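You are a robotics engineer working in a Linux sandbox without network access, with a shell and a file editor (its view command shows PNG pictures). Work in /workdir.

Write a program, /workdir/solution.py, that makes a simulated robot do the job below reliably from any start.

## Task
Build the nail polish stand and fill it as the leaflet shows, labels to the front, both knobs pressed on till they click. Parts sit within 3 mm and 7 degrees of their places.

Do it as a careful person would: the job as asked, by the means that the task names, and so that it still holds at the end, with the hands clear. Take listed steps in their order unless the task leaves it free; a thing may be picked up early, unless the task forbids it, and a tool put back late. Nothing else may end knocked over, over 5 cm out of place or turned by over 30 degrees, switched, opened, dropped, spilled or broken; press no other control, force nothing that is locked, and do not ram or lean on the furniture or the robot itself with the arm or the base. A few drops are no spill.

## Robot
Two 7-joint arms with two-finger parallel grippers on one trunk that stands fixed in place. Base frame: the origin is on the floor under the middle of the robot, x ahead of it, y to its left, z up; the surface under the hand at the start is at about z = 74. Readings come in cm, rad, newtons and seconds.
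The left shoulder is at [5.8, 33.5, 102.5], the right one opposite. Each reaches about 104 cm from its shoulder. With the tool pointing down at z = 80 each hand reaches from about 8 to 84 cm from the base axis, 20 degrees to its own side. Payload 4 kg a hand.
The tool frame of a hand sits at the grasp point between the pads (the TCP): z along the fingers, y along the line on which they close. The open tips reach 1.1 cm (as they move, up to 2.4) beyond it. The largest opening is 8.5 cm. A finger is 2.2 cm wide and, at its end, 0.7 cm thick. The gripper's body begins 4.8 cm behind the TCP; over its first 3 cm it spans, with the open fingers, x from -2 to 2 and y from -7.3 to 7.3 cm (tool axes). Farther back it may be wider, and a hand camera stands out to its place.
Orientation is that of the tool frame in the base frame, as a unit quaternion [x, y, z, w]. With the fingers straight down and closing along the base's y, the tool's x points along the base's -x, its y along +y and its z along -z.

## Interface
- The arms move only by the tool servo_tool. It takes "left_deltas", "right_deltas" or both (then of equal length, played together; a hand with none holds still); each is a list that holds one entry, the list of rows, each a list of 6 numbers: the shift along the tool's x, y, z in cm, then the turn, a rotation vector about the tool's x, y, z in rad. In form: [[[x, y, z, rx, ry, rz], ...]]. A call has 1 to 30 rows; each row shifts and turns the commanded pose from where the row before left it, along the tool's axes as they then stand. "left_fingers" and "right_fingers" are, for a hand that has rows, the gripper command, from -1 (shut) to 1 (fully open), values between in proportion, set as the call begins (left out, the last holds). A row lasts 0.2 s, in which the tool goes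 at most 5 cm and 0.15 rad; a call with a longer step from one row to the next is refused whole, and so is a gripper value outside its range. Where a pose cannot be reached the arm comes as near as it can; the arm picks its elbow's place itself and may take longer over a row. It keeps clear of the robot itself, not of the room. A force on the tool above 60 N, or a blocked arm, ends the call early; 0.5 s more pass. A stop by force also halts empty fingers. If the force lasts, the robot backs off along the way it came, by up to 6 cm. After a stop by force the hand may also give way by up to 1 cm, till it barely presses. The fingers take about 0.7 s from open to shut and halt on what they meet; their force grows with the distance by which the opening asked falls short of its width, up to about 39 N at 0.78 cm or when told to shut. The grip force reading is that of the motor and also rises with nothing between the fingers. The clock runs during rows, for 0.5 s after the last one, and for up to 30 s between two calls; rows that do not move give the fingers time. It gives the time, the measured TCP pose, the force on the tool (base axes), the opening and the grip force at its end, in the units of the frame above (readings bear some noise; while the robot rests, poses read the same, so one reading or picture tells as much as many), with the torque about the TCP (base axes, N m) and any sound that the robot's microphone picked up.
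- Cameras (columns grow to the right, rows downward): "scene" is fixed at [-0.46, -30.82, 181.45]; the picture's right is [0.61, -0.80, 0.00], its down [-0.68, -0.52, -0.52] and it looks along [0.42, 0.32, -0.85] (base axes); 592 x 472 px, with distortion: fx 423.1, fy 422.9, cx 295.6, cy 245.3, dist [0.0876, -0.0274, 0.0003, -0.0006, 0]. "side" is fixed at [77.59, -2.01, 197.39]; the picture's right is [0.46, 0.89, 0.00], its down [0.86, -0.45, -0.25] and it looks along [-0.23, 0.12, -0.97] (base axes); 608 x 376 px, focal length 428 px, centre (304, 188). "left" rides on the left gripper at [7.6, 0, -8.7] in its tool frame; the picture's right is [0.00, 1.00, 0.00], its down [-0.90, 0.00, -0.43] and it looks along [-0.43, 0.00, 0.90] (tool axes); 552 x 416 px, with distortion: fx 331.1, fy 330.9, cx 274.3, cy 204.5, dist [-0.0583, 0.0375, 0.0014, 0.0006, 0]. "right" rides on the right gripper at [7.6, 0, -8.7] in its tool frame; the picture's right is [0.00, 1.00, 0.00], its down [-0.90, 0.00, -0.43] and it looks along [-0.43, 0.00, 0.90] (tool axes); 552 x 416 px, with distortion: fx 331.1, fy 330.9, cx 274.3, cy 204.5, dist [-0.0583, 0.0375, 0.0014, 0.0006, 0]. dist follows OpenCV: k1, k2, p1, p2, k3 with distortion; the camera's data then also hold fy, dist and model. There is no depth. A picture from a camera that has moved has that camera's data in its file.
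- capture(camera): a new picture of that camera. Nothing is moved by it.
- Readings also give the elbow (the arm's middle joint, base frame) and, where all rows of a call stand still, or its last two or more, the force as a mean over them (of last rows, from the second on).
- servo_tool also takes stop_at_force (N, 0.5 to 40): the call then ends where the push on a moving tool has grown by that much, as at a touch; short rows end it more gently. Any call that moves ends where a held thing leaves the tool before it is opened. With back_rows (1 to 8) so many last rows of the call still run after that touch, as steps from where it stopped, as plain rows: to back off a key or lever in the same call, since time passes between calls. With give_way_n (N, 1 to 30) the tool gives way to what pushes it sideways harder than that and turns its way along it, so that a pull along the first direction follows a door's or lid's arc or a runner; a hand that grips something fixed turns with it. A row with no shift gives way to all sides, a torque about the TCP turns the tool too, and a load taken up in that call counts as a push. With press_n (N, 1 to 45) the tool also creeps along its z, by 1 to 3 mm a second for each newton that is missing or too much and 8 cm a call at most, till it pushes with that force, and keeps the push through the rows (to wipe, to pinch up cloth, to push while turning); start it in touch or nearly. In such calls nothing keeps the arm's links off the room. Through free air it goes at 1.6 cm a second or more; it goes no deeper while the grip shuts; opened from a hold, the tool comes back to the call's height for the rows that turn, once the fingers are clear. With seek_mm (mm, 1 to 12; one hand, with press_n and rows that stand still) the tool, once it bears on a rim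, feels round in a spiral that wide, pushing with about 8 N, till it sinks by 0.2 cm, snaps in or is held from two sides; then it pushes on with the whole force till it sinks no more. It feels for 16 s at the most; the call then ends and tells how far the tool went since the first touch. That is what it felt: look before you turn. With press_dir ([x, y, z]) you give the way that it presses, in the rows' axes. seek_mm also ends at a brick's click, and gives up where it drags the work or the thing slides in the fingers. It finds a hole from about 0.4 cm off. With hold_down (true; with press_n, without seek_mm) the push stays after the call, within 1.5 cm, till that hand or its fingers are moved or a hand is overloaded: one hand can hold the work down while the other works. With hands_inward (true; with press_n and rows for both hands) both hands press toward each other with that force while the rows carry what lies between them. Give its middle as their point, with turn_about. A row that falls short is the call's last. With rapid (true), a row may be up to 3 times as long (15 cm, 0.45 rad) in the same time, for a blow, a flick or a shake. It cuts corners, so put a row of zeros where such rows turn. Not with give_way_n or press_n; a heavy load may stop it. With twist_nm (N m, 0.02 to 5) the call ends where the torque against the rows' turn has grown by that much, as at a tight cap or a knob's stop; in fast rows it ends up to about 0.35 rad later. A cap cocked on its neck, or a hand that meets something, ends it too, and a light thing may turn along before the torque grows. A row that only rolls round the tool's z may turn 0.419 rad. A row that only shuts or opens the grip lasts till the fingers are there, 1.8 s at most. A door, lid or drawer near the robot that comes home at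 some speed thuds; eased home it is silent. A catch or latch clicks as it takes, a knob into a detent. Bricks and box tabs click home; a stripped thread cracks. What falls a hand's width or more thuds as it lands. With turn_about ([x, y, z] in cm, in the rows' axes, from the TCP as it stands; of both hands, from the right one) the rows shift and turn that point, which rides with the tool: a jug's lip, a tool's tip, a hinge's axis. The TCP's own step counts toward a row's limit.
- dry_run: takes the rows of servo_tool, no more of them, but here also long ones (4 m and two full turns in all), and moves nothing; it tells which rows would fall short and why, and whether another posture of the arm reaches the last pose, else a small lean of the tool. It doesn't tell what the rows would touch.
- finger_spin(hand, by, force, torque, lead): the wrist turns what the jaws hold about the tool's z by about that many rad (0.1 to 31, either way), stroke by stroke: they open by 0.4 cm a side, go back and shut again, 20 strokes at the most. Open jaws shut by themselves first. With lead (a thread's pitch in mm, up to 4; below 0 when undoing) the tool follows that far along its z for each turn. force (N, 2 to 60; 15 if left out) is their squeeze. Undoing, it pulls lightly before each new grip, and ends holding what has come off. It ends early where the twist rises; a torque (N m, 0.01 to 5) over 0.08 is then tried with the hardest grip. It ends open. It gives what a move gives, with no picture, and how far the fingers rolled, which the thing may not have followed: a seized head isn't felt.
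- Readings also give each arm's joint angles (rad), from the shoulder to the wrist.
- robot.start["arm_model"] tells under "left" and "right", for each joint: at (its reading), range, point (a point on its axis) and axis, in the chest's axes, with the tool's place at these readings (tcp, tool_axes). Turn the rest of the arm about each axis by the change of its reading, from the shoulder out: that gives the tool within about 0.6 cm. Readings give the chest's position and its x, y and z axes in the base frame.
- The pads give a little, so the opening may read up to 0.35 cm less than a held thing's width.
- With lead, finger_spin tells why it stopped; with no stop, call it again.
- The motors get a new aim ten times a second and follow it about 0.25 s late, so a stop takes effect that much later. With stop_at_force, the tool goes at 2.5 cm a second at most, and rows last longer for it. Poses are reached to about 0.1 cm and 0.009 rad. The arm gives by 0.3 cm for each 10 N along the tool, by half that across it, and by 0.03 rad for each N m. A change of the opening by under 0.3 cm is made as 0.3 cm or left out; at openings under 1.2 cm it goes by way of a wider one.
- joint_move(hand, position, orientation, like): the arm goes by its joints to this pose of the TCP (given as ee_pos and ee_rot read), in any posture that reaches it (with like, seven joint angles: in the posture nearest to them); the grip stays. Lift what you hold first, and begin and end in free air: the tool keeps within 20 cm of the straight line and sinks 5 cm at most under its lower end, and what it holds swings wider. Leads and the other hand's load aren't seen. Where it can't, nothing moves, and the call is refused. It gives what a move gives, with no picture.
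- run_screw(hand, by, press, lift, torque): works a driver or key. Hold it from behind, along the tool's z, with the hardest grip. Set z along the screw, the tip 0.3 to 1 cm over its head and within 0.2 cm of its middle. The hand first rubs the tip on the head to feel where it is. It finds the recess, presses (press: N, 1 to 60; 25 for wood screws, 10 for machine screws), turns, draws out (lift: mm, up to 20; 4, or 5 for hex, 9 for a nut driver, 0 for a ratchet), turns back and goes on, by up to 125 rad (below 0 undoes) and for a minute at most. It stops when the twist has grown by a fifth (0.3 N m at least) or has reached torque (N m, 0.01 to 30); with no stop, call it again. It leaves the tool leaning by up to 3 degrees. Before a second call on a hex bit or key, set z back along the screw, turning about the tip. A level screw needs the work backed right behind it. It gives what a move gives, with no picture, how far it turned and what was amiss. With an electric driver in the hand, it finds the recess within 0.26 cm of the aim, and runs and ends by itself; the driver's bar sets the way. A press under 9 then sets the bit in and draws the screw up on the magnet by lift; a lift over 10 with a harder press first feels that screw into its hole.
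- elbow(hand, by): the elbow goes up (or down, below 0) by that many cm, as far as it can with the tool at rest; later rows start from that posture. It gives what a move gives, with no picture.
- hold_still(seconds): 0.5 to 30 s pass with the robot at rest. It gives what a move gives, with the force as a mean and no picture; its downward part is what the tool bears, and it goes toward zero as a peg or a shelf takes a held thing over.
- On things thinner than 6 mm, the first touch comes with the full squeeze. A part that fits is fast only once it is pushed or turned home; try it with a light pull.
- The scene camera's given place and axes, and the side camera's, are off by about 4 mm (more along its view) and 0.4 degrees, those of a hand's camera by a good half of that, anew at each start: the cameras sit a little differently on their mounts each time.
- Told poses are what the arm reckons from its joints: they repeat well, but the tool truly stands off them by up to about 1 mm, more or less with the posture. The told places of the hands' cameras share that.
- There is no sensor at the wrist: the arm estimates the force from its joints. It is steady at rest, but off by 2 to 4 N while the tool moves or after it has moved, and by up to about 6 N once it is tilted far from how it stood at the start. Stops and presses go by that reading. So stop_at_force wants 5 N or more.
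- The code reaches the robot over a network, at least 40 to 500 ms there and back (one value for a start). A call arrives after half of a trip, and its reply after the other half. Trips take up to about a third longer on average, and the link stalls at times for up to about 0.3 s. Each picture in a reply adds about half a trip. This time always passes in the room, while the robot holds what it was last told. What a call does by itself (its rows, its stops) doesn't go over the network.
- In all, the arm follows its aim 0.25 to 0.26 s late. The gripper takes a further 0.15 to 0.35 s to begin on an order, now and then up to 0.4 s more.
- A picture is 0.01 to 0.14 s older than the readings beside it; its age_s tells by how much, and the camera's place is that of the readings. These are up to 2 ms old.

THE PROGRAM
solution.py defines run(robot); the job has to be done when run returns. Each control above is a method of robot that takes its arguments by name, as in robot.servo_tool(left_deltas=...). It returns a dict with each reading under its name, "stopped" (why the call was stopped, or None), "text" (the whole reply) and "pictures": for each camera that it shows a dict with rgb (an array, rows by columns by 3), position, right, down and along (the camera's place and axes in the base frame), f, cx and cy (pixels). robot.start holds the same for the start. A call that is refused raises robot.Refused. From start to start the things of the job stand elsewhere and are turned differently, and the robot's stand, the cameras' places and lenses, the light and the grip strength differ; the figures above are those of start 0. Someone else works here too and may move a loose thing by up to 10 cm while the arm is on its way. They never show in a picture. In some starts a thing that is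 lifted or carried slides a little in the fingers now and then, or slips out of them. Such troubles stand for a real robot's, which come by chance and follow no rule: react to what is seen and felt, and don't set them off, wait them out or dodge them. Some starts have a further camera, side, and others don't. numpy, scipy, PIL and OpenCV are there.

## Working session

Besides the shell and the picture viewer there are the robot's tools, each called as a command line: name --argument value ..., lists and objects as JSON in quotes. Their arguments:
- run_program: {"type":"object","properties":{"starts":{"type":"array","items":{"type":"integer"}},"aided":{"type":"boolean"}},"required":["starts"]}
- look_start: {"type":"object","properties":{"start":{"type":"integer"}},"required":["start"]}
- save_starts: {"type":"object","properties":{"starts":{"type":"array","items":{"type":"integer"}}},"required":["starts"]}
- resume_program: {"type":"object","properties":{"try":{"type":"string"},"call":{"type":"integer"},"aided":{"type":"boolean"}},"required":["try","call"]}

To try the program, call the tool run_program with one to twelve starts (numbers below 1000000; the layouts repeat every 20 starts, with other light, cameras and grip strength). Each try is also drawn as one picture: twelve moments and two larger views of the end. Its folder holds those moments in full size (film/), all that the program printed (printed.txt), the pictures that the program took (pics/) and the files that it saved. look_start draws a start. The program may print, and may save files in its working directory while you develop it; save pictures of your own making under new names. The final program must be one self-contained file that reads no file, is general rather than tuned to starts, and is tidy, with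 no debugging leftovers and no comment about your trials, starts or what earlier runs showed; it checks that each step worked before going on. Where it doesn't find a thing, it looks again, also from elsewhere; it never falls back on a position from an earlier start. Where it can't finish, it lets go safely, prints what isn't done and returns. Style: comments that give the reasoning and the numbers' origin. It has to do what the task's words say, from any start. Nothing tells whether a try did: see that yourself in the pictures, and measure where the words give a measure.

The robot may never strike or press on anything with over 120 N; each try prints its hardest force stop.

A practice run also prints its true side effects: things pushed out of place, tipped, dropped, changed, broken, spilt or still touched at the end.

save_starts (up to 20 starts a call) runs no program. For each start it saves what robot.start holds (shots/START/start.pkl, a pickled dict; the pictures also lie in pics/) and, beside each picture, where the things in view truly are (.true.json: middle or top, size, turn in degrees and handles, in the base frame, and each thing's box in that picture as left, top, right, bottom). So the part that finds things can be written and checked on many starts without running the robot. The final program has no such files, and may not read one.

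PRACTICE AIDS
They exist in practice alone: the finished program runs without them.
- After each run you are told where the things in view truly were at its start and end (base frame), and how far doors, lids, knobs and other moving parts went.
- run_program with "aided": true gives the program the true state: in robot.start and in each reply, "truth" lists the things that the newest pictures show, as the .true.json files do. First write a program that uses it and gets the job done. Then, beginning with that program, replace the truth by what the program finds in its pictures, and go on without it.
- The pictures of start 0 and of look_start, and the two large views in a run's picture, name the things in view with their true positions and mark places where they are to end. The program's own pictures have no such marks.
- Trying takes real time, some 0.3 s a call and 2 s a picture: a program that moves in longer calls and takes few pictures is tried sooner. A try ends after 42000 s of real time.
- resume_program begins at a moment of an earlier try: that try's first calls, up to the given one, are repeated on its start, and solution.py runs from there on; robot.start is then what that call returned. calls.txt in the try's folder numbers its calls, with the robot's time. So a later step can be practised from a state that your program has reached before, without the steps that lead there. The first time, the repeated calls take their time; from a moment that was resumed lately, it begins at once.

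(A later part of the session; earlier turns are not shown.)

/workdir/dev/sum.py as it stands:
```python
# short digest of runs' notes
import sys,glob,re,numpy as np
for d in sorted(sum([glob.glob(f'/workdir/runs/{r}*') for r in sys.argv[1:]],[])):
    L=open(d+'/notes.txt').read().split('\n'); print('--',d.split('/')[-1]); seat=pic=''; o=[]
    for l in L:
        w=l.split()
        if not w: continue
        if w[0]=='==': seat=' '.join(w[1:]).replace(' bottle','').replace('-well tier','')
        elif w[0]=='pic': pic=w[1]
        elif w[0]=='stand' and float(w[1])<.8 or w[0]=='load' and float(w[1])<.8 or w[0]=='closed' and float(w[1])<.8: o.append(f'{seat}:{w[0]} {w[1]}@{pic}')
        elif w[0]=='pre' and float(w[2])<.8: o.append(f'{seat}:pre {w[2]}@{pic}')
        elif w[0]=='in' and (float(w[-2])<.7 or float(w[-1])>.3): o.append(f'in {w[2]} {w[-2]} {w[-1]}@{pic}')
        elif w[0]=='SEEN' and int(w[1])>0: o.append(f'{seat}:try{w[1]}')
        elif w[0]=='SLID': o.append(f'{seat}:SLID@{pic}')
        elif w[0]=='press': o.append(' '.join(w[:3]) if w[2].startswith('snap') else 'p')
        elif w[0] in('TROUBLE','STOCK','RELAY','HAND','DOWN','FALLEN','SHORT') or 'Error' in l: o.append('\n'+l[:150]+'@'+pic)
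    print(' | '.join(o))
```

View /workdir/tmp/a.png

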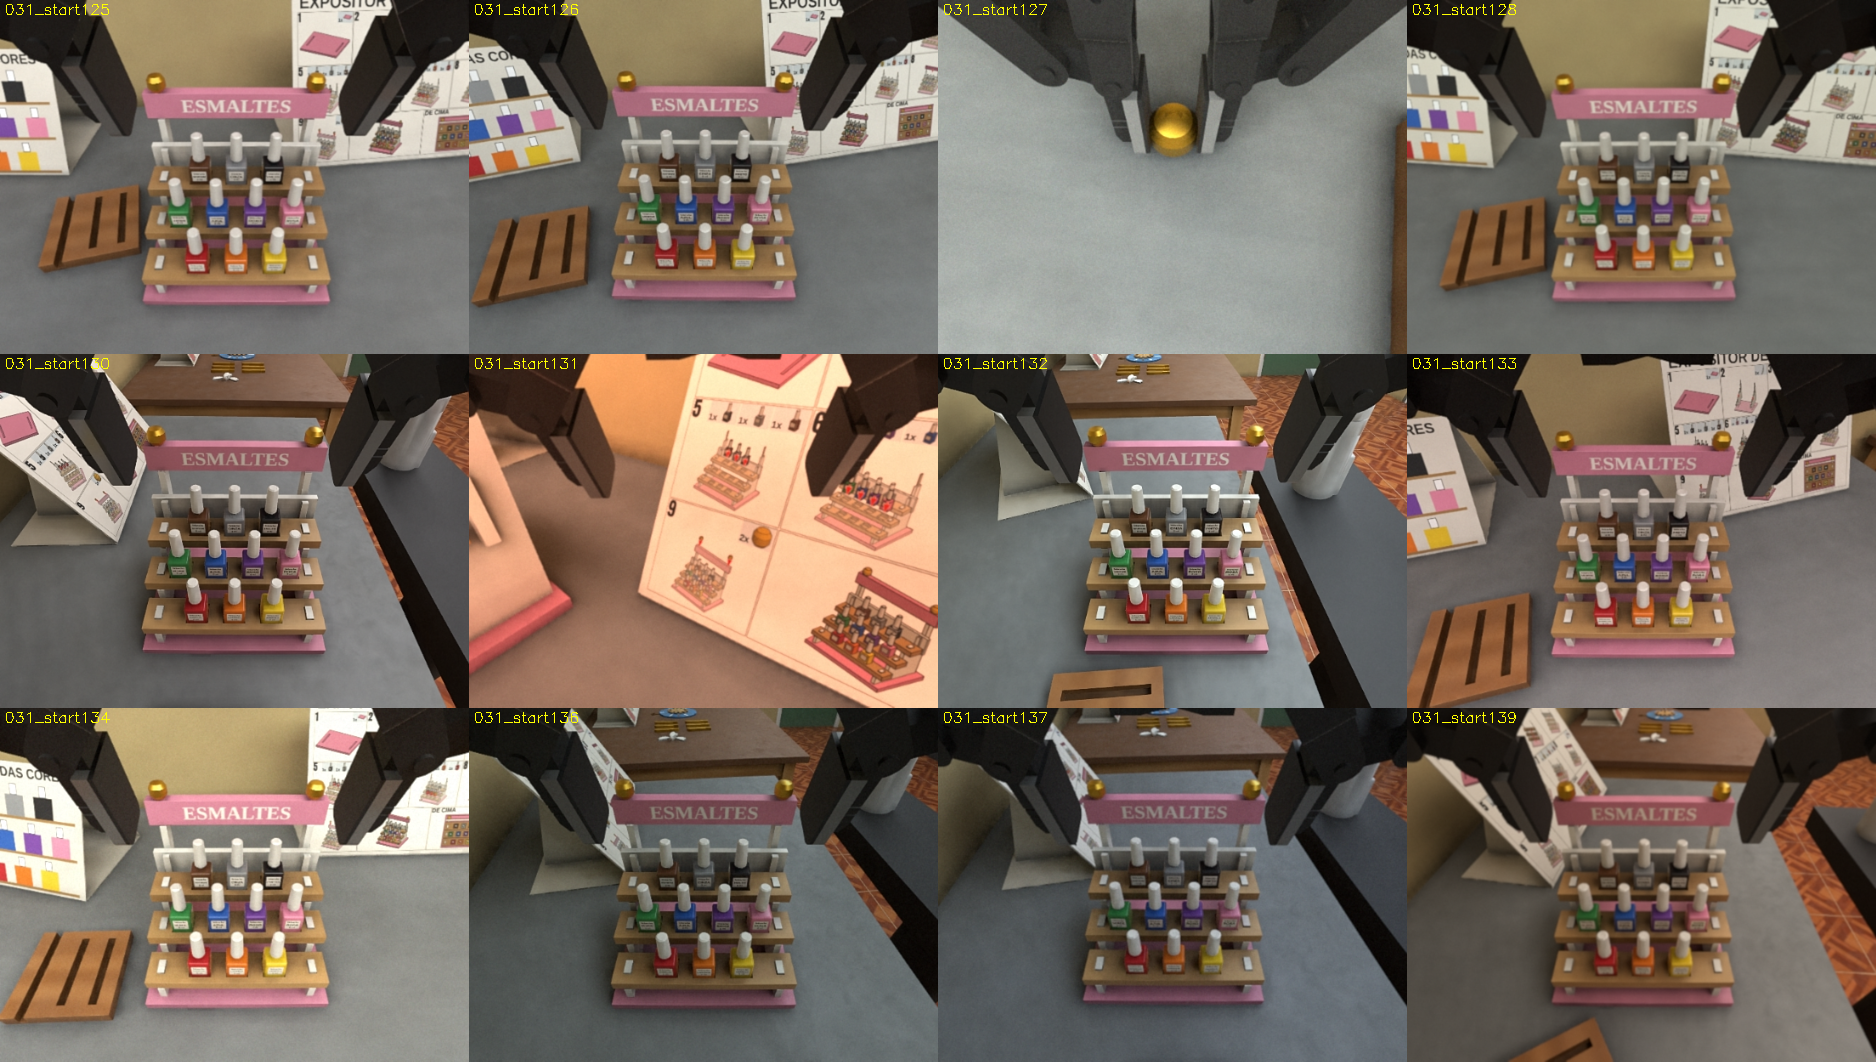

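run_program --starts '[127,131,140,141,142,143,144,145,146,147,148,149]'

```text
start 127: the program ran to its end; ended at 1079 s after 595 calls; force stops 0; side effects: none; picture: runs/032_start127/film.png
truly, at the start (base frame, cm): stand base middle [51.6, 8.7, 74.6], turned -92.0 degrees; stepped side middle [46.6, 26.5, 85.4], turned -91.0 degrees; stepped side middle [46.6, 30.5, 85.4], turned -91.0 degrees; back rail middle [46.5, 35.0, 77.0], turned -1.0 degrees; header sign middle [41.2, 48.7, 75.7], turned -151.0 degrees; three-well tier middle [37.2, 8.4, 74.7], turned -88.0 degrees; sealed polish middle [32.5, -37.2, 77.8], turned -87.0 degrees; sealed polish middle [38.6, -28.7, 77.8], turned -89.0 degrees; sealed polish middle [26.2, -2.5, 77.8], turned -77.0 degrees; four-well tier middle [59.1, -30.7, 74.7], turned 92.0 degrees; sealed polish middle [45.4, -13.6, 77.8], turned -116.0 degrees; sealed polish middle [27.1, -11.1, 77.8], turned 173.0 degrees; sealed polish middle [32.5, -28.8, 77.8], turned 104.0 degrees; sealed polish middle [30.9, -23.7, 77.8], turned -103.0 degrees; three-well tier middle [47.2, -28.9, 74.7], turned -75.0 degrees; sealed polish middle [39.1, -13.0, 77.8], turned -94.0 degrees
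truly, at the end (base frame, cm): stand base middle [51.6, 8.6, 74.6], turned -92.0 degrees; stepped side middle [51.5, -0.9, 84.8], turned -92.0 degrees; stepped side middle [52.1, 18.1, 84.8], turned -92.0 degrees; back rail middle [58.0, 8.4, 85.2], turned 88.0 degrees; header sign middle [59.5, 8.4, 92.9], turned -92.0 degrees; three-well tier middle [45.4, 8.8, 78.1], turned -92.0 degrees; sealed polish middle [45.6, 13.4, 81.8], turned -92.0 degrees; sealed polish middle [45.5, 8.8, 81.8], turned -91.0 degrees; sealed polish middle [45.3, 4.2, 81.8], turned -92.0 degrees; four-well tier middle [50.1, 8.7, 81.1], turned 88.0 degrees; sealed polish middle [50.3, 15.5, 84.8], turned -92.0 degrees; sealed polish middle [50.2, 10.9, 84.8], turned -92.0 degrees; sealed polish middle [50.0, 6.3, 84.8], turned -92.0 degrees; sealed polish middle [49.8, 1.8, 84.8], turned -92.0 degrees; three-well tier middle [54.6, 8.6, 84.1], turned -92.0 degrees; sealed polish middle [54.8, 13.2, 87.8], turned -92.0 degrees
Looking anew: the knob was not between the fingers.
The stand is built and filled.

start 131: the program ran to its end; ended at 874 s after 504 calls; force stops 0; side effects: none; picture: runs/032_start131/film.png
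truly, at the start (base frame, cm): stand base middle [57.8, 4.8, 74.6], turned -92.0 degrees; stepped side middle [61.9, 21.2, 85.4], turned -89.0 degrees; stepped side middle [61.8, 25.2, 85.4], turned -89.0 degrees; back rail middle [61.6, 29.7, 77.0], turned 1.0 degrees; header sign middle [56.3, 48.5, 75.7], turned -52.0 degrees; three-well tier middle [48.1, -27.1, 74.7], turned 93.0 degrees; sealed polish middle [38.2, -36.5, 77.8], turned -101.0 degrees; sealed polish middle [40.8, -24.4, 77.8], turned -96.0 degrees; sealed polish middle [45.4, -11.8, 77.8], turned -89.0 degrees; four-well tier middle [64.1, -30.9, 74.7], turned 94.0 degrees; sealed polish middle [40.2, -12.4, 77.8], turned -93.0 degrees; sealed polish middle [32.7, -2.1, 77.8], turned 143.0 degrees; sealed polish middle [33.8, -29.0, 77.8], turned -83.0 degrees; sealed polish middle [33.1, -13.7, 77.8], turned 168.0 degrees; three-well tier middle [55.6, -28.3, 74.7], turned -93.0 degrees; sealed polish middle [40.6, -4.8, 77.8], turned -80.0 degrees
truly, at the end (base frame, cm): stand base middle [57.8, 4.8, 74.6], turned -93.0 degrees; stepped side middle [57.6, -4.8, 84.8], turned -93.0 degrees; stepped side middle [58.4, 14.2, 84.8], turned -92.0 degrees; back rail middle [64.2, 4.5, 85.2], turned 88.0 degrees; header sign middle [65.7, 4.4, 92.9], turned -93.0 degrees; three-well tier middle [51.6, 5.0, 78.1], turned 87.0 degrees; sealed polish middle [51.8, 9.6, 81.8], turned -92.0 degrees; sealed polish middle [51.7, 5.0, 81.8], turned -92.0 degrees; sealed polish middle [51.5, 0.4, 81.8], turned -92.0 degrees; four-well tier middle [56.2, 4.8, 81.1], turned 87.0 degrees; sealed polish middle [56.5, 11.7, 84.8], turned -93.0 degrees; sealed polish middle [56.3, 7.1, 84.8], turned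 -92.0 degrees; sealed polish middle [56.1, 2.5, 84.8], turned -93.0 degrees; sealed polish middle [55.9, -2.1, 84.8], turned -94.0 degrees; three-well tier middle [60.8, 4.6, 84.1], turned -93.0 degrees; sealed polish middle [61.0, 9.2, 87.8], turned -92.0 degrees
The stand is built and filled.

start 140: the program ran to its end; ended at 1345 s after 767 calls; force stops 0; side effects: none; picture: runs/032_start140/film.png
truly, at the start (base frame, cm): stand base middle [53.7, 6.0, 74.6], turned -87.0 degrees; stepped side middle [55.8, 23.0, 85.4], turned -86.0 degrees; stepped side middle [55.5, 27.0, 85.4], turned -86.0 degrees; back rail middle [55.0, 31.5, 77.0], turned 4.0 degrees; header sign middle [51.6, 46.1, 75.7], turned -170.0 degrees; three-well tier middle [45.1, -23.8, 74.7], turned -95.0 degrees; sealed polish middle [33.0, -35.2, 77.8], turned -105.0 degrees; sealed polish middle [37.2, -24.6, 77.8], turned -78.0 degrees; sealed polish middle [32.4, -14.3, 77.8], turned 90.0 degrees; four-well tier middle [64.8, -31.1, 74.7], turned 93.0 degrees; sealed polish middle [37.1, -11.6, 77.8], turned -92.0 degrees; sealed polish middle [34.8, 0.2, 77.8], turned 121.0 degrees; sealed polish middle [37.5, -32.5, 77.8], turned -85.0 degrees; sealed polish middle [31.9, -29.1, 77.8], turned -95.0 degrees; three-well tier middle [56.4, -22.5, 74.7], turned 86.0 degrees; sealed polish middle [39.8, -2.8, 77.8], turned -89.0 degrees
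truly, at the end (base frame, cm): stand base middle [53.7, 6.1, 74.6], turned -87.0 degrees; stepped side middle [54.4, -3.4, 84.8], turned -87.0 degrees; stepped side middle [53.5, 15.6, 84.8], turned -88.0 degrees; back rail middle [60.1, 6.4, 85.2], turned 93.0 degrees; header sign middle [61.6, 6.4, 92.9], turned -87.0 degrees; three-well tier middle [56.7, 6.2, 84.1], turned -87.0 degrees; sealed polish middle [47.3, 10.4, 81.8], turned -87.0 degrees; sealed polish middle [47.6, 5.8, 81.8], turned -87.0 degrees; sealed polish middle [47.8, 1.1, 81.8], turned -88.0 degrees; four-well tier middle [52.1, 6.0, 81.1], turned 93.0 degrees; sealed polish middle [51.9, 12.8, 84.8], turned -87.0 degrees; sealed polish middle [52.0, 8.3, 84.8], turned -87.0 degrees; sealed polish middle [52.2, 3.7, 84.8], turned -88.0 degrees; sealed polish middle [52.4, -0.9, 84.8], turned -90.0 degrees; three-well tier middle [47.6, 5.8, 78.1], turned 93.0 degrees; sealed polish middle [56.5, 10.7, 87.8], turned -87.0 degrees
Looking anew: the back rail slipped out of the fingers.
Looking anew: the brown bottle has shifted in the fingers.
Looking anew: the black bottle has shifted in the fingers.
The stand is built and filled.

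start 141: the program ran to its end; ended at 985 s after 499 calls; force stops 0; side effects: none; picture: runs/032_start141/film.png
truly, at the start (base frame, cm): stand base middle [51.1, -6.2, 74.6], turned -99.0 degrees; stepped side middle [42.3, 12.6, 85.4], turned -86.0 degrees; stepped side middle [42.0, 16.6, 85.4], turned -86.0 degrees; back rail middle [41.5, 21.1, 77.0], turned 4.0 degrees; header sign middle [42.0, 42.3, 75.7], turned 79.0 degrees; three-well tier middle [40.5, -35.7, 74.7], turned -87.0 degrees; sealed polish middle [27.5, -40.3, 77.8], turned -2.0 degrees; sealed polish middle [32.4, -33.8, 77.8], turned -168.0 degrees; sealed polish middle [24.8, -22.0, 77.8], turned -91.0 degrees; four-well tier middle [60.4, -37.2, 74.7], turned -91.0 degrees; sealed polish middle [32.5, -23.8, 77.8], turned -76.0 degrees; sealed polish middle [34.3, -10.7, 77.8], turned -97.0 degrees; sealed polish middle [34.2, -43.6, 77.8], turned -102.0 degrees; sealed polish middle [24.8, -33.6, 77.8], turned -81.0 degrees; three-well tier middle [50.4, -37.8, 74.7], turned -92.0 degrees; sealed polish middle [35.8, -4.0, 77.8], turned -124.0 degrees
truly, at the end (base frame, cm): stand base middle [51.1, -6.2, 74.6], turned -99.0 degrees; stepped side middle [49.9, -15.6, 84.8], turned -99.0 degrees; stepped side middle [52.8, 3.1, 84.8], turned -99.0 degrees; back rail middle [57.5, -7.2, 85.2], turned -99.0 degrees; header sign middle [59.0, -7.5, 92.9], turned 81.0 degrees; three-well tier middle [45.0, -5.3, 78.1], turned -98.0 degrees; sealed polish middle [45.7, -0.7, 81.8], turned -98.0 degrees; sealed polish middle [45.0, -5.4, 81.8], turned -99.0 degrees; sealed polish middle [44.3, -9.9, 81.8], turned -98.0 degrees; four-well tier middle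 [49.6, -6.0, 81.1], turned -99.0 degrees; sealed polish middle [50.7, 0.8, 84.8], turned -99.0 degrees; sealed polish middle [50.0, -3.7, 84.8], turned -99.0 degrees; sealed polish middle [49.2, -8.3, 84.8], turned -98.0 degrees; sealed polish middle [48.6, -12.7, 84.8], turned -98.0 degrees; three-well tier middle [54.1, -6.6, 84.1], turned -99.0 degrees; sealed polish middle [54.9, -2.0, 87.8], turned -99.0 degrees
The stand is built and filled.

start 142: the program ran to its end; ended at 1018 s after 572 calls; force stops 0; side effects: none; picture: runs/032_start142/film.png
truly, at the start (base frame, cm): stand base middle [54.2, 5.1, 74.6], turned -102.0 degrees; stepped side middle [56.3, 24.3, 85.4], turned -81.0 degrees; stepped side middle [55.7, 28.2, 85.4], turned -81.0 degrees; back rail middle [54.8, 32.6, 77.0], turned 9.0 degrees; header sign middle [43.8, 48.6, 75.7], turned 160.0 degrees; three-well tier middle [45.5, -27.5, 74.7], turned -82.0 degrees; sealed polish middle [30.8, -31.5, 77.8], turned -59.0 degrees; sealed polish middle [38.7, -25.0, 77.8], turned -85.0 degrees; sealed polish middle [34.0, -10.4, 77.8], turned -71.0 degrees; four-well tier middle [65.1, -25.9, 74.7], turned -84.0 degrees; sealed polish middle [47.2, -12.0, 77.8], turned -82.0 degrees; sealed polish middle [39.1, 5.8, 77.8], turned 64.0 degrees; sealed polish middle [36.4, -34.5, 77.8], turned -66.0 degrees; sealed polish middle [31.0, -26.1, 77.8], turned -111.0 degrees; three-well tier middle [55.0, -27.9, 74.7], turned -89.0 degrees; sealed polish middle [31.3, -1.0, 77.8], turned -109.0 degrees
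truly, at the end (base frame, cm): stand base middle [54.2, 5.1, 74.6], turned -102.0 degrees; stepped side middle [52.4, -4.2, 84.8], turned -102.0 degrees; stepped side middle [56.4, 14.3, 84.8], turned -102.0 degrees; back rail middle [60.5, 3.7, 85.2], turned 78.0 degrees; header sign middle [61.9, 3.4, 92.9], turned 78.0 degrees; three-well tier middle [48.2, 6.4, 78.1], turned -102.0 degrees; sealed polish middle [49.2, 10.8, 81.8], turned -102.0 degrees; sealed polish middle [48.2, 6.5, 81.8], turned -102.0 degrees; sealed polish middle [47.2, 1.9, 81.8], turned -102.0 degrees; four-well tier middle [52.7, 5.4, 81.1], turned -102.0 degrees; sealed polish middle [54.1, 12.2, 84.8], turned -102.0 degrees; sealed polish middle [53.1, 7.7, 84.8], turned -101.0 degrees; sealed polish middle [52.2, 3.1, 84.8], turned -102.0 degrees; sealed polish middle [51.2, -1.3, 84.8], turned -102.0 degrees; three-well tier middle [57.2, 4.5, 84.1], turned -102.0 degrees; sealed polish middle [58.2, 9.0, 87.8], turned -102.0 degrees
Looking anew: the green bottle has shifted in the fingers.
The stand is built and filled.

start 143: the program ran to its end; ended at 1097 s after 601 calls; force stops 0; side effects: none; picture: runs/032_start143/film.png
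truly, at the start (base frame, cm): stand base middle [38.4, -8.0, 74.6], turned 180.0 degrees; stepped side middle [49.6, 11.1, 85.4], turned -95.0 degrees; stepped side middle [50.0, 15.1, 85.4], turned -95.0 degrees; back rail middle [50.2, 19.6, 77.0], turned -5.0 degrees; header sign middle [43.9, 29.7, 75.7], turned -6.0 degrees; three-well tier middle [42.9, -38.0, 74.7], turned -86.0 degrees; sealed polish middle [33.4, -52.1, 77.8], turned -108.0 degrees; sealed polish middle [35.7, -39.0, 77.8], turned -85.0 degrees; sealed polish middle [27.8, -26.5, 77.8], turned -103.0 degrees; four-well tier middle [58.6, -33.2, 74.7], turned -95.0 degrees; sealed polish middle [36.3, -28.1, 77.8], turned -89.0 degrees; sealed polish middle [29.2, -21.7, 77.8], turned -86.0 degrees; sealed polish middle [33.2, -46.8, 77.8], turned -95.0 degrees; sealed polish middle [27.4, -43.2, 77.8], turned -64.0 degrees; three-well tier middle [50.4, -36.7, 74.7], turned -86.0 degrees; sealed polish middle [35.1, -20.9, 77.8], turned -105.0 degrees
truly, at the end (base frame, cm): stand base middle [38.4, -8.0, 74.6], turned 180.0 degrees; stepped side middle [28.9, -8.2, 84.8], turned 180.0 degrees; stepped side middle [47.9, -8.2, 84.8], turned 180.0 degrees; back rail middle [38.4, -14.4, 85.2], turned 0.0 degrees; header sign middle [38.4, -15.9, 92.9], turned 0.0 degrees; three-well tier middle [38.4, -11.0, 84.1], turned 0.0 degrees; sealed polish middle [43.1, -1.8, 81.8], turned -179.0 degrees; sealed polish middle [38.5, -1.8, 81.8], turned 180.0 degrees; sealed polish middle [33.9, -1.7, 81.8], turned 180.0 degrees; four-well tier middle [38.4, -6.4, 81.1], turned 180.0 degrees; sealed polish middle [45.3, -6.4, 84.8], turned 180.0 degrees; sealed polish middle [40.8, -6.4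, 84.8], turned 180.0 degrees; sealed polish middle [36.1, -6.4, 84.8], turned -180.0 degrees; sealed polish middle [31.5, -6.4, 84.8], turned 180.0 degrees; three-well tier middle [38.5, -1.8, 78.1], turned 0.0 degrees; sealed polish middle [43.0, -11.0, 87.8], turned 179.0 degrees
Looking anew: it found no way there; nothing moved.
Looking anew: it found no way there; nothing moved.
Looking anew: it found no way there; nothing moved.
Looking anew: it found no way there; nothing moved.
Looking anew: it found no way there; nothing moved.
Not in place: knob

start 144: the program ran to its end; ended at 947 s after 509 calls; force stops 0; side effects: none; picture: runs/032_start144/film.png
truly, at the start (base frame, cm): stand base middle [47.9, -1.9, 74.6], turned -93.0 degrees; stepped side middle [55.2, 17.7, 85.4], turned -80.0 degrees; stepped side middle [54.5, 21.6, 85.4], turned -80.0 degrees; back rail middle [53.5, 26.0, 77.0], turned 10.0 degrees; header sign middle [46.0, 46.9, 75.7], turned -58.0 degrees; three-well tier middle [40.9, -32.6, 74.7], turned -90.0 degrees; sealed polish middle [35.3, -43.9, 77.8], turned -119.0 degrees; sealed polish middle [33.6, -31.0, 77.8], turned -119.0 degrees; sealed polish middle [31.0, -5.7, 77.8], turned -113.0 degrees; four-well tier middle [59.0, -28.5, 74.7], turned -89.0 degrees; sealed polish middle [27.1, -16.6, 77.8], turned -100.0 degrees; sealed polish middle [25.7, -8.8, 77.8], turned -102.0 degrees; sealed polish middle [29.1, -36.1, 77.8], turned -86.0 degrees; sealed polish middle [33.9, -37.8, 77.8], turned -67.0 degrees; three-well tier middle [48.3, -30.2, 74.7], turned -89.0 degrees; sealed polish middle [37.9, -18.2, 77.8], turned 91.0 degrees
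truly, at the end (base frame, cm): stand base middle [48.0, -1.9, 74.6], turned -94.0 degrees; stepped side middle [47.6, -11.4, 84.8], turned -94.0 degrees; stepped side middle [48.8, 7.5, 84.8], turned -94.0 degrees; back rail middle [54.4, -2.3, 85.2], turned 86.0 degrees; header sign middle [55.8, -2.4, 92.9], turned -94.0 degrees; three-well tier middle [51.0, -2.1, 84.1], turned -94.0 degrees; sealed polish middle [42.1, 3.1, 81.8], turned -93.0 degrees; sealed polish middle [41.8, -1.6, 81.8], turned -94.0 degrees; sealed polish middle [41.6, -6.1, 81.8], turned -93.0 degrees; four-well tier middle [46.4, -1.8, 81.1], turned -94.0 degrees; sealed polish middle [46.8, 5.0, 84.8], turned -94.0 degrees; sealed polish middle [46.6, 0.4, 84.8], turned -95.0 degrees; sealed polish middle [46.2, -4.1, 84.8], turned -94.0 degrees; sealed polish middle [45.9, -8.7, 84.8], turned -93.0 degrees; three-well tier middle [41.8, -1.5, 78.1], turned -94.0 degrees; sealed polish middle [51.3, 2.5, 87.8], turned -93.0 degrees
The stand is built and filled.

start 145: the program ran to its end; ended at 898 s after 501 calls; force stops 0; side effects: none; picture: runs/032_start145/film.png
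truly, at the start (base frame, cm): stand base middle [51.3, 10.9, 74.6], turned -95.0 degrees; stepped side middle [56.6, 28.5, 85.4], turned -81.0 degrees; stepped side middle [56.0, 32.5, 85.4], turned -81.0 degrees; back rail middle [55.1, 36.9, 77.0], turned 9.0 degrees; header sign middle [54.1, 52.7, 75.7], turned -165.0 degrees; three-well tier middle [41.8, -15.2, 74.7], turned -91.0 degrees; sealed polish middle [29.4, -25.5, 77.8], turned -90.0 degrees; sealed polish middle [35.0, -21.0, 77.8], turned -70.0 degrees; sealed polish middle [25.6, 5.2, 77.8], turned -128.0 degrees; four-well tier middle [60.0, -15.6, 74.7], turned -104.0 degrees; sealed polish middle [34.3, 4.6, 77.8], turned -137.0 degrees; sealed polish middle [29.4, -0.9, 77.8], turned -87.0 degrees; sealed polish middle [39.9, -32.3, 77.8], turned -65.0 degrees; sealed polish middle [35.1, -26.1, 77.8], turned -37.0 degrees; three-well tier middle [50.0, -15.1, 74.7], turned -94.0 degrees; sealed polish middle [34.5, -4.1, 77.8], turned -116.0 degrees
truly, at the end (base frame, cm): stand base middle [51.3, 10.9, 74.6], turned -95.0 degrees; stepped side middle [50.7, 1.4, 84.8], turned -95.0 degrees; stepped side middle [52.2, 20.3, 84.8], turned -94.0 degrees; back rail middle [57.6, 10.3, 85.2], turned 85.0 degrees; header sign middle [59.1, 10.2, 92.9], turned -95.0 degrees; three-well tier middle [54.3, 10.6, 84.1], turned -95.0 degrees; sealed polish middle [45.5, 15.9, 81.8], turned -95.0 degrees; sealed polish middle [45.1, 11.3, 81.8], turned -94.0 degrees; sealed polish middle [44.8, 6.7, 81.8], turned -95.0 degrees; four-well tier middle [49.7, 11.0, 81.1], turned -94.0 degrees; sealed polish middle [50.2, 17.9, 84.8], turned -94.0 degrees; sealed polish middle [49.9, 13.3, 84.8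], turned -94.0 degrees; sealed polish middle [49.5, 8.8, 84.8], turned -95.0 degrees; sealed polish middle [49.2, 4.2, 84.8], turned -94.0 degrees; three-well tier middle [45.1, 11.3, 78.1], turned -95.0 degrees; sealed polish middle [54.6, 15.2, 87.8], turned -94.0 degrees
The stand is built and filled.

start 146: the program ran to its end; ended at 1046 s after 574 calls; force stops 0; side effects: none; picture: runs/032_start146/film.png
truly, at the start (base frame, cm): stand base middle [52.9, -7.7, 74.6], turned -96.0 degrees; stepped side middle [53.3, 12.1, 85.4], turned -82.0 degrees; stepped side middle [52.7, 16.1, 85.4], turned -82.0 degrees; back rail middle [51.9, 20.5, 77.0], turned 8.0 degrees; header sign middle [55.4, 31.8, 75.7], turned -155.0 degrees; three-well tier middle [46.5, -36.3, 74.7], turned -87.0 degrees; sealed polish middle [32.1, -46.1, 77.8], turned -109.0 degrees; sealed polish middle [37.7, -35.3, 77.8], turned -82.0 degrees; sealed polish middle [32.8, -20.1, 77.8], turned -86.0 degrees; four-well tier middle [60.6, -34.1, 74.7], turned -93.0 degrees; sealed polish middle [38.0, -22.2, 77.8], turned -78.0 degrees; sealed polish middle [33.7, -5.5, 77.8], turned 0.0 degrees; sealed polish middle [39.6, -41.2, 77.8], turned -79.0 degrees; sealed polish middle [30.8, -35.4, 77.8], turned -87.0 degrees; three-well tier middle [53.6, -34.2, 74.7], turned -87.0 degrees; sealed polish middle [38.2, -14.8, 77.8], turned -101.0 degrees
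truly, at the end (base frame, cm): stand base middle [53.0, -7.7, 74.6], turned -96.0 degrees; stepped side middle [52.2, -17.2, 84.8], turned -96.0 degrees; stepped side middle [54.2, 1.7, 84.8], turned -96.0 degrees; back rail middle [59.3, -8.4, 85.2], turned -96.0 degrees; header sign middle [60.8, -8.6, 92.9], turned -96.0 degrees; three-well tier middle [46.8, -7.1, 78.1], turned -96.0 degrees; sealed polish middle [47.4, -2.5, 81.8], turned -96.0 degrees; sealed polish middle [46.8, -7.1, 81.8], turned -96.0 degrees; sealed polish middle [46.4, -11.7, 81.8], turned -96.0 degrees; four-well tier middle [51.4, -7.6, 81.1], turned -96.0 degrees; sealed polish middle [52.1, -0.7, 84.8], turned -97.0 degrees; sealed polish middle [51.6, -5.3, 84.8], turned -96.0 degrees; sealed polish middle [51.1, -9.8, 84.8], turned -96.0 degrees; sealed polish middle [50.6, -14.5, 84.8], turned -96.0 degrees; three-well tier middle [56.0, -8.0, 84.1], turned -96.0 degrees; sealed polish middle [56.4, -3.4, 87.8], turned -96.0 degrees
Looking anew: the knob was not between the fingers.
The stand is built and filled.

start 147: the program ran to its end; ended at 1720 s after 889 calls; force stops 0; side effects: none; picture: runs/032_start147/film.png
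truly, at the start (base frame, cm): stand base middle [51.6, 8.7, 74.6], turned -92.0 degrees; stepped side middle [46.6, 26.5, 85.4], turned -91.0 degrees; stepped side middle [46.6, 30.5, 85.4], turned -91.0 degrees; back rail middle [46.5, 35.0, 77.0], turned -1.0 degrees; header sign middle [41.2, 48.7, 75.7], turned -151.0 degrees; three-well tier middle [37.2, 8.4, 74.7], turned -88.0 degrees; sealed polish middle [32.5, -37.2, 77.8], turned -87.0 degrees; sealed polish middle [38.6, -28.7, 77.8], turned -89.0 degrees; sealed polish middle [26.2, -2.5, 77.8], turned -77.0 degrees; four-well tier middle [59.1, -30.7, 74.7], turned 92.0 degrees; sealed polish middle [45.4, -13.6, 77.8], turned -116.0 degrees; sealed polish middle [27.1, -11.1, 77.8], turned 173.0 degrees; sealed polish middle [32.5, -28.8, 77.8], turned 104.0 degrees; sealed polish middle [30.9, -23.7, 77.8], turned -103.0 degrees; three-well tier middle [47.2, -28.9, 74.7], turned -75.0 degrees; sealed polish middle [39.1, -13.0, 77.8], turned -94.0 degrees
truly, at the end (base frame, cm): stand base middle [51.1, 9.0, 74.6], turned -92.0 degrees; stepped side middle [50.9, -0.5, 84.8], turned -92.0 degrees; stepped side middle [51.7, 18.5, 84.8], turned -93.0 degrees; back rail middle [57.5, 8.7, 85.2], turned 88.0 degrees; header sign middle [59.0, 8.6, 92.9], turned -92.0 degrees; three-well tier middle [44.9, 9.3, 78.1], turned -92.0 degrees; sealed polish middle [45.0, 13.9, 81.8], turned -92.0 degrees; sealed polish middle [44.9, 9.3, 81.8], turned -92.0 degrees; sealed polish middle [44.7, 4.7, 81.8], turned -92.0 degrees; four-well tier middle [49.5, 9.1, 81.1], turned 88.0 degrees; sealed polish middle [49.7, 16.0, 84.8], turned -92.0 degrees; sealed polish middle [49.5, 11.4, 84.8], turned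 -93.0 degrees; sealed polish middle [49.4, 6.8, 84.8], turned -92.0 degrees; sealed polish middle [49.2, 2.2, 84.8], turned -92.0 degrees; three-well tier middle [54.1, 8.9, 84.1], turned -92.0 degrees; sealed polish middle [54.3, 13.4, 87.8], turned -93.0 degrees
Looking anew: the side does not go in.
Looking anew: the yellow bottle has shifted in the fingers.
Looking anew: the knob was not between the fingers.
The stand is built and filled.

start 148: the program ran to its end; ended at 907 s after 497 calls; force stops 0; side effects: none; picture: runs/032_start148/film.png
truly, at the start (base frame, cm): stand base middle [54.1, 5.9, 74.6], turned -91.0 degrees; stepped side middle [55.1, 23.7, 85.4], turned -77.0 degrees; stepped side middle [54.2, 27.6, 85.4], turned -77.0 degrees; back rail middle [53.0, 31.9, 77.0], turned 13.0 degrees; header sign middle [43.3, 46.5, 75.7], turned -8.0 degrees; three-well tier middle [47.1, -24.1, 74.7], turned -97.0 degrees; sealed polish middle [33.0, -35.6, 77.8], turned 64.0 degrees; sealed polish middle [40.3, -27.3, 77.8], turned -90.0 degrees; sealed polish middle [30.1, -2.5, 77.8], turned -99.0 degrees; four-well tier middle [63.3, -24.4, 74.7], turned -86.0 degrees; sealed polish middle [32.0, -11.6, 77.8], turned -71.0 degrees; sealed polish middle [36.9, -13.1, 77.8], turned -99.0 degrees; sealed polish middle [35.5, -30.5, 77.8], turned 113.0 degrees; sealed polish middle [31.3, -24.2, 77.8], turned -77.0 degrees; three-well tier middle [55.9, -21.6, 74.7], turned -91.0 degrees; sealed polish middle [35.3, -0.7, 77.8], turned -115.0 degrees
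truly, at the end (base frame, cm): stand base middle [54.1, 5.9, 74.6], turned -91.0 degrees; stepped side middle [54.3, -3.6, 84.8], turned -91.0 degrees; stepped side middle [54.4, 15.4, 84.8], turned -91.0 degrees; back rail middle [60.5, 5.9, 85.2], turned 89.0 degrees; header sign middle [62.1, 5.8, 92.9], turned -90.0 degrees; three-well tier middle [57.2, 5.9, 84.1], turned -91.0 degrees; sealed polish middle [48.0, 10.6, 81.8], turned -90.0 degrees; sealed polish middle [47.9, 6.0, 81.8], turned -90.0 degrees; sealed polish middle [48.0, 1.4, 81.8], turned -91.0 degrees; four-well tier middle [52.5, 5.9, 81.1], turned -91.0 degrees; sealed polish middle [52.6, 12.8, 84.8], turned -90.0 degrees; sealed polish middle [52.5, 8.2, 84.8], turned -91.0 degrees; sealed polish middle [52.5, 3.6, 84.8], turned -90.0 degrees; sealed polish middle [52.4, -1.0, 84.8], turned -90.0 degrees; three-well tier middle [48.0, 6.0, 78.1], turned -90.0 degrees; sealed polish middle [57.2, 10.4, 87.8], turned -91.0 degrees
The stand is built and filled.

start 149: the program ran to its end; ended at 1148 s after 575 calls; force stops 0; side effects: none; picture: runs/032_start149/film.png
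truly, at the start (base frame, cm): stand base middle [56.1, 10.0, 74.6], turned -96.0 degrees; stepped side middle [59.3, 27.4, 85.4], turned -88.0 degrees; stepped side middle [59.2, 31.4, 85.4], turned -88.0 degrees; back rail middle [58.8, 35.9, 77.0], turned 2.0 degrees; header sign middle [57.0, 45.8, 75.7], turned -164.0 degrees; three-well tier middle [45.7, -21.2, 74.7], turned -92.0 degrees; sealed polish middle [32.8, -27.1, 77.8], turned -110.0 degrees; sealed polish middle [38.9, -19.2, 77.8], turned -97.0 degrees; sealed polish middle [30.5, -9.1, 77.8], turned -100.0 degrees; four-well tier middle [62.8, -18.8, 74.7], turned -98.0 degrees; sealed polish middle [36.0, -8.0, 77.8], turned -173.0 degrees; sealed polish middle [31.7, 7.6, 77.8], turned -85.0 degrees; sealed polish middle [39.8, -24.7, 77.8], turned -101.0 degrees; sealed polish middle [31.6, -21.6, 77.8], turned 8.0 degrees; three-well tier middle [53.7, -19.0, 74.7], turned -84.0 degrees; sealed polish middle [40.4, 3.0, 77.8], turned -92.0 degrees
truly, at the end (base frame, cm): stand base middle [56.1, 10.0, 74.6], turned -96.0 degrees; stepped side middle [55.4, 0.6, 84.8], turned -96.0 degrees; stepped side middle [57.2, 19.5, 84.8], turned -96.0 degrees; back rail middle [62.5, 9.4, 85.2], turned 84.0 degrees; header sign middle [64.0, 9.3, 92.9], turned -96.0 degrees; three-well tier middle [59.1, 9.8, 84.1], turned -96.0 degrees; sealed polish middle [50.4, 15.3, 81.8], turned -96.0 degrees; sealed polish middle [50.0, 10.6, 81.8], turned -96.0 degrees; sealed polish middle [49.5, 6.1, 81.8], turned -96.0 degrees; four-well tier middle [54.5, 10.2, 81.1], turned -96.0 degrees; sealed polish middle [55.3, 17.1, 84.8], turned -96.0 degrees; sealed polish middle [54.8, 12.5, 84.8],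 turned -96.0 degrees; sealed polish middle [54.4, 7.9, 84.8], turned -96.0 degrees; sealed polish middle [53.8, 3.4, 84.8], turned -96.0 degrees; three-well tier middle [50.0, 10.7, 78.1], turned -96.0 degrees; sealed polish middle [59.6, 14.4, 87.8], turned -96.0 degrees
Looking anew: the three-well tier was not between the fingers.
The stand is built and filled.
```

```bash
cd /workdir && python3 dev/sum.py 032 | cut -c1-420; grep -h LOW runs/032*/notes.txt | cut -c1-150
```

```text
-- 032_start127

STOCK 73.5 21 []@13 | side:load 0.77@16 | side:SLID@16 | header:closed 0.78@97 | p | press 25 snap | knob:closed 0.0@107 | 
TROUBLE the knob was not between the fingers 880.4@107 | 
FALLEN knob [24.768 33.163 74.979] [-0.000 -0.000  1.000]@126 | 
STOCK 996.5 21 []@126 | knob:load 0.79@129 | knob:load 0.76@130 | press 15 snap
-- 032_start131

STOCK 72.2 21 []@13 | back rail:load 0.57@42 | back rail:SLID@42 | back rail:try1 | header:load 0.78@99 | press 15 snap | knob:load 0.79@110 | knob:SLID@110 | press 15 snap
-- 032_start140

STOCK 71.6 21 []@13 | 
TROUBLE the back rail slipped out of the fingers 320.7@40 | 
FALLEN back rail [55.263 31.502 77.035] [-0.000  0.000  1.000]@59 | 
STOCK 453.4 21 []@59 | brown:load 0.73@67 | brown:load 0.3@68 | 
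TROUBLE the brown bottle has shifted in the fingers 545.9@68 | brown:load 0.3@69 | 
DOWN brown bottle [40.000 34.000 77.800] [0.000 0.000 1.000]@69 | 
FALLEN brown bottle [40.363 32.583 77.831] [-0.000 -0.000  1.000]@88 | 
STOCK 697.7 21 []@88 | black:load 0.37@101 | 
TROUBLE the black bottle has shifted in the fingers 794.5@101 | black:load 0.37@102 | 
DOWN black bottle [ 58.000 -16.000  77.800] [0.000 0.000 1.000]@102 | 
STOCK 883.0 21 []@116 | p | press 25 snap | press 15 snap
-- 032_start141

STOCK 100.6 21 []@13 | press 15 snap | press 15 snap
-- 032_start142

STOCK 76.1 21 []@13 | green:load 0.28@61 | 
TROUBLE the green bottle has shifted in the fingers 476.9@61 | green:load 0.28@62 | 
DOWN green bottle [36.000 18.000 77.800] [0.000 0.000 1.000]@62 | 
STOCK 565.1 21 []@76 | press 15 snap | p | press 25 snap
-- 032_start143

STOCK 90.0 21 []@13 | 
RELAY brown bottle left 1.45 3.25 [-0.000 -0.000  7.217] [-0.000  0.000 -1.000]@43 | brown:closed 0.7@45 | 
DOWN brown bottle [60.000 -2.000 77.800] [0.000 0.000 1.000]@45 | 
FALLEN brown bottle [59.953 -2.060 77.806] [-0.000  0.000  1.000]@50 | 
RELAY blue bottle right 1.45 3.25 [0.311 0.538 7.108] [-0.311  0.141 -0.940]@70 | blue:closed 0.69@72 | 
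DOWN blue bottle [ 44.000 -28.000  77.800] [0.000 0.000 1.000]@72 | 
FALLEN blue bottle [ 43.949 -28.115  77.808] [-0.000  0.000  1.000]@77 | header:closed 0.79@110 | press 15 snap | 
TROUBLE it found no way there; nothing moved 1021.3@120 | 
DOWN knob [32.000 12.000 75.070] [0.000 0.000 1.000]@121 | 
TROUBLE it found no way there; nothing moved 1027.8@121 | 
DOWN knob [34.000 18.000 75.070] [0.000 0.000 1.000]@122 | 
TROUBLE it found no way there; nothing moved 1033.2@122 | 
DOWN knob [ 48.000 -30.000  75.070] [0.000 0.000 1.000]@123 | 
TROUBLE it found no way there; nothing moved 1039.4@123 | 
DOWN knob [34.000 20.000 75.070] [0.000 0.000 1.000]@124 | 
TROUBLE it found no way there; nothing moved 1044.9@124 | 
DOWN knob [34.000 16.000 75.070] [0.000 0.000 1.000]@125 | 
DOWN knob [34.000 18.000 75.070] [0.000 0.000 1.000]@126
-- 032_start144

STOCK 77.5 21 []@13 | press 15 snap | press 15 snap | in header 0.99 0.32@111
-- 032_start145

STOCK 77.7 21 []@13 | black:closed 0.78@55 | press 15 snap | press 15 snap
-- 032_start146

STOCK 92.3 21 []@13 | header:load 0.76@97 | knob:closed 0.0@101 | 
TROUBLE the knob was not between the fingers 763.8@101 | 
FALLEN knob [30.870 -7.137 75.045] [ 0.000 -0.000  1.000]@120 | 
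STOCK 898.8 21 []@120 | p | press 25 snap | press 15 snap
-- 032_start147

FALLEN knob [25.413 38.176 75.000] [0.000 0.000 1.000]@16 | 
STOCK 135.1 21 []@16 | side:try1 | side:try2 | side:try3 | side:try4 | side:try5 | side:try6 | side:try7 | side:try8 | side:try9 | side:load 0.52@40 | side:SLID@40 | side:try10 | side:try11 | 
TROUBLE the side does not go in 366.6@42 | 
DOWN side [48.000 -8.000 84.725] [0.000 0.000 1.000]@43 | 
FALLEN knob [25.398 38.175 75.024] [-0.000 -0.000  1.000]@60 | 
STOCK 498.0 21 []@60 | brown:closed 0.77@92 | grey:pre 0.78@96 | grey:try1 | black:closed 0.78@104 | yellow:load 0.51@141 | yellow:load 0.42@142 | 
TROUBLE the yellow bottle has shifted in the fingers 1141.1@142 | yellow:load 0.42@143 | 
DOWN yellow bottle [32.000 -8.000 77.800] [0.000 0.000 1.000]@143 | in back 0.96 0.34@157 | 
FALLEN knob [25.417 38.172 75.005] [0.000 0.000 1.000]@160 | 
STOCK 1283.5 21 []@160 | header:load 0.78@169 | press 15 snap | knob:closed 0.0@178 | 
TROUBLE the knob was not between the fingers 1489.4@178 | 
FALLEN knob [29.996 34.302 75.005] [0.000 0.000 1.000]@197 | 
STOCK 1635.5 21 []@197 | knob:load 0.77@200 | knob:load 0.71@201 | press 15 snap
-- 032_start148

STOCK 78.7 21 []@13 | p | press 25 snap | press 15 snap
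-- 032_start149

STOCK 87.0 21 []@13 | 
RELAY three-well tier left 4.4 6.2 [4.777 0.000 2.533] [ 0.002 -0.174 -0.985]@33 | 
TROUBLE the three-well tier was not between the fingers 324.1@34 | 
FALLEN three-well tier [ 51.159 -27.031  74.655] [-0.000  0.000  1.000]@53 | 
STOCK 458.6 21 []@53 | black:closed 0.74@75 | in header 0.97 0.46@120 | press 15 snap | p | press 25 snap | in header 0.95 0.31@131
LOW [25.087 23.256 78.821] 0 [] [ 57.239  -1.529 101.845]
LOW [25.250 33.127 78.762] 0 [] [ 58.317  18.368 101.937]
LOW [39.686  4.882 78.804] 4 [array([42.114,  3.838, 78.804])] [ 63.160  -5.214 101.976]
LOW [43.251 16.602 78.835] 0 [] [ 64.150  14.401 101.976]
LOW [37.810  6.602 78.764] 1 [array([37.810,  6.602, 78.764])] [ 59.887  -2.922 101.941]
LOW [38.531 23.490 78.732] 2 [array([39.252, 23.227, 78.732])] [ 59.415  15.870 101.639]
LOW [29.499 15.140 78.617] 7 [array([34.949,  8.590, 78.617])] [ 55.843 -16.519 101.741]
LOW [38.362 27.541 78.619] 14 [array([47.477, 16.168, 78.619])] [ 58.695   2.169 101.575]
LOW [44.091 25.793 78.800] 1 [array([44.091, 25.793, 78.800])] [ 57.904  -5.252 101.921]
LOW [40.036 36.702 78.645] 16 [array([51.543, 24.524, 78.645])] [ 62.283  13.159 101.662]
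LOW [27.623 11.106 78.583] 5 [array([27.789,  7.616, 78.583])] [ 28.828 -14.197 101.576]
LOW [34.107 23.019 78.604] 10 [array([38.335, 11.464, 78.604])] [ 47.732 -14.214 101.621]
LOW [37.040 17.816 78.585] 1 [array([37.040, 17.816, 78.585])] [ 53.694 -11.814 101.671]
LOW [34.373 26.852 78.610] 12 [array([42.109, 19.391, 78.610])] [ 54.769   7.182 101.660]
LOW [31.178 10.891 78.610] 2 [array([32.058, 10.544, 78.610])] [ 56.691   0.821 101.650]
LOW [38.858 29.040 78.601] 2 [array([39.525, 28.723, 78.601])] [ 58.205  19.850 101.720]
LOW [30.878 -7.130 78.618] 6 [array([35.573, -8.979, 78.618])] [ 58.112 -17.854 101.648]
LOW [32.795 21.981 78.811] 12 [array([43.057, 13.910, 78.811])] [ 59.851   0.703 101.988]
LOW [25.066 23.185 78.846] 0 [] [ 56.564  -1.215 101.915]
LOW [30.360 34.561 78.779] 12 [array([40.783, 28.530, 78.779])] [ 57.838  18.660 101.983]
LOW [48.311 41.344 78.851] 11 [array([52.337, 25.992, 78.851])] [ 59.986  -3.176 101.967]
LOW [34.692 24.306 78.651] 7 [array([40.013, 22.487, 78.651])] [ 60.412  15.514 101.716]
LOW [42.785 30.236 78.805] 3 [array([44.052, 28.180, 78.805])] [ 61.158   0.427 101.957]
LOW [34.120 21.723 78.576] 5 [array([38.141, 21.343, 78.576])] [ 63.268  18.962 101.724]
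```

```bash
cd /workdir && tail -42 runs/032_start143/notes.txt | cut -c1-220
```

```text
  pic 117 right measure
  load 0.95 [ 0.028  0.024 -0.018 -0.005  0.550 -0.001]
  stand 0.86 [ 0.012 -0.009 -0.017  0.013] lean [ 0.055 -0.036]
SEEN 0 [-0.058  0.022  0.138 -0.058  0.022  0.138]
  pic 118 right insert
  stand 0.95 [ 0.009  0.038 -0.019  0.012] lean [ 0.087 -0.036]
  in place knob 0.89 0.08
PLACED knob 982.7
PRESS right [-0.000  0.000 -1.000] 0.8601023188361054
  ! 990.0 servo stopped in row 10 (right hand): the force on the tool changed by as much as was asked; the commanded pose now lies on the row's line, as far along as the tool got {'heard': 'snap'}
touched [ 0.118 -0.013  0.137]
press 15 snap [-1.5, -4.8, 15.3] [ 0.156  0.019 -0.099]
== knob
  pic 119 right fetch
pre right 0.97 [-0.199  0.050 -0.002  0.017 -0.044 -1.395] grasp [ 0.000  0.000 -1.000] 4.0
grip 2.16 30.8 [ 0.073  0.083  0.004 -0.031  0.160 -0.093]
  pic 120 right seize
closed 0.93
LOW [34.107 23.019 78.604] 10 [array([38.335, 11.464, 78.604])] [ 47.732 -14.214 101.621]
TROUBLE it found no way there; nothing moved 1021.3
  pic 121 right unload
  load 0.92 [-0.031  0.067  0.014  0.040 -0.676 -0.000]
DOWN knob [32.000 12.000 75.070] [0.000 0.000 1.000]
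TROUBLE it found no way there; nothing moved 1027.8
  pic 122 right unload
  load 0.9 [-0.026  0.071  0.017  0.034 -0.783  0.000]
DOWN knob [34.000 18.000 75.070] [0.000 0.000 1.000]
TROUBLE it found no way there; nothing moved 1033.2
  pic 123 right unload
  load 0.95 [-0.032  0.066  0.015  0.048 -0.566  0.001]
DOWN knob [ 48.000 -30.000  75.070] [0.000 0.000 1.000]
TROUBLE it found no way there; nothing moved 1039.4
  pic 124 right unload
  load 0.9 [-0.033  0.065  0.013  0.048 -0.742  0.000]
DOWN knob [34.000 20.000 75.070] [0.000 0.000 1.000]
TROUBLE it found no way there; nothing moved 1044.9
  pic 125 right unload
  load 0.9 [-0.022  0.069  0.010  0.039 -0.711  0.000]
DOWN knob [34.000 16.000 75.070] [0.000 0.000 1.000]
  pic 126 right unload
  load 0.95 [-0.023  0.070  0.013  0.043 -0.642  0.000]
DOWN knob [34.000 18.000 75.070] [0.000 0.000 1.000]
```

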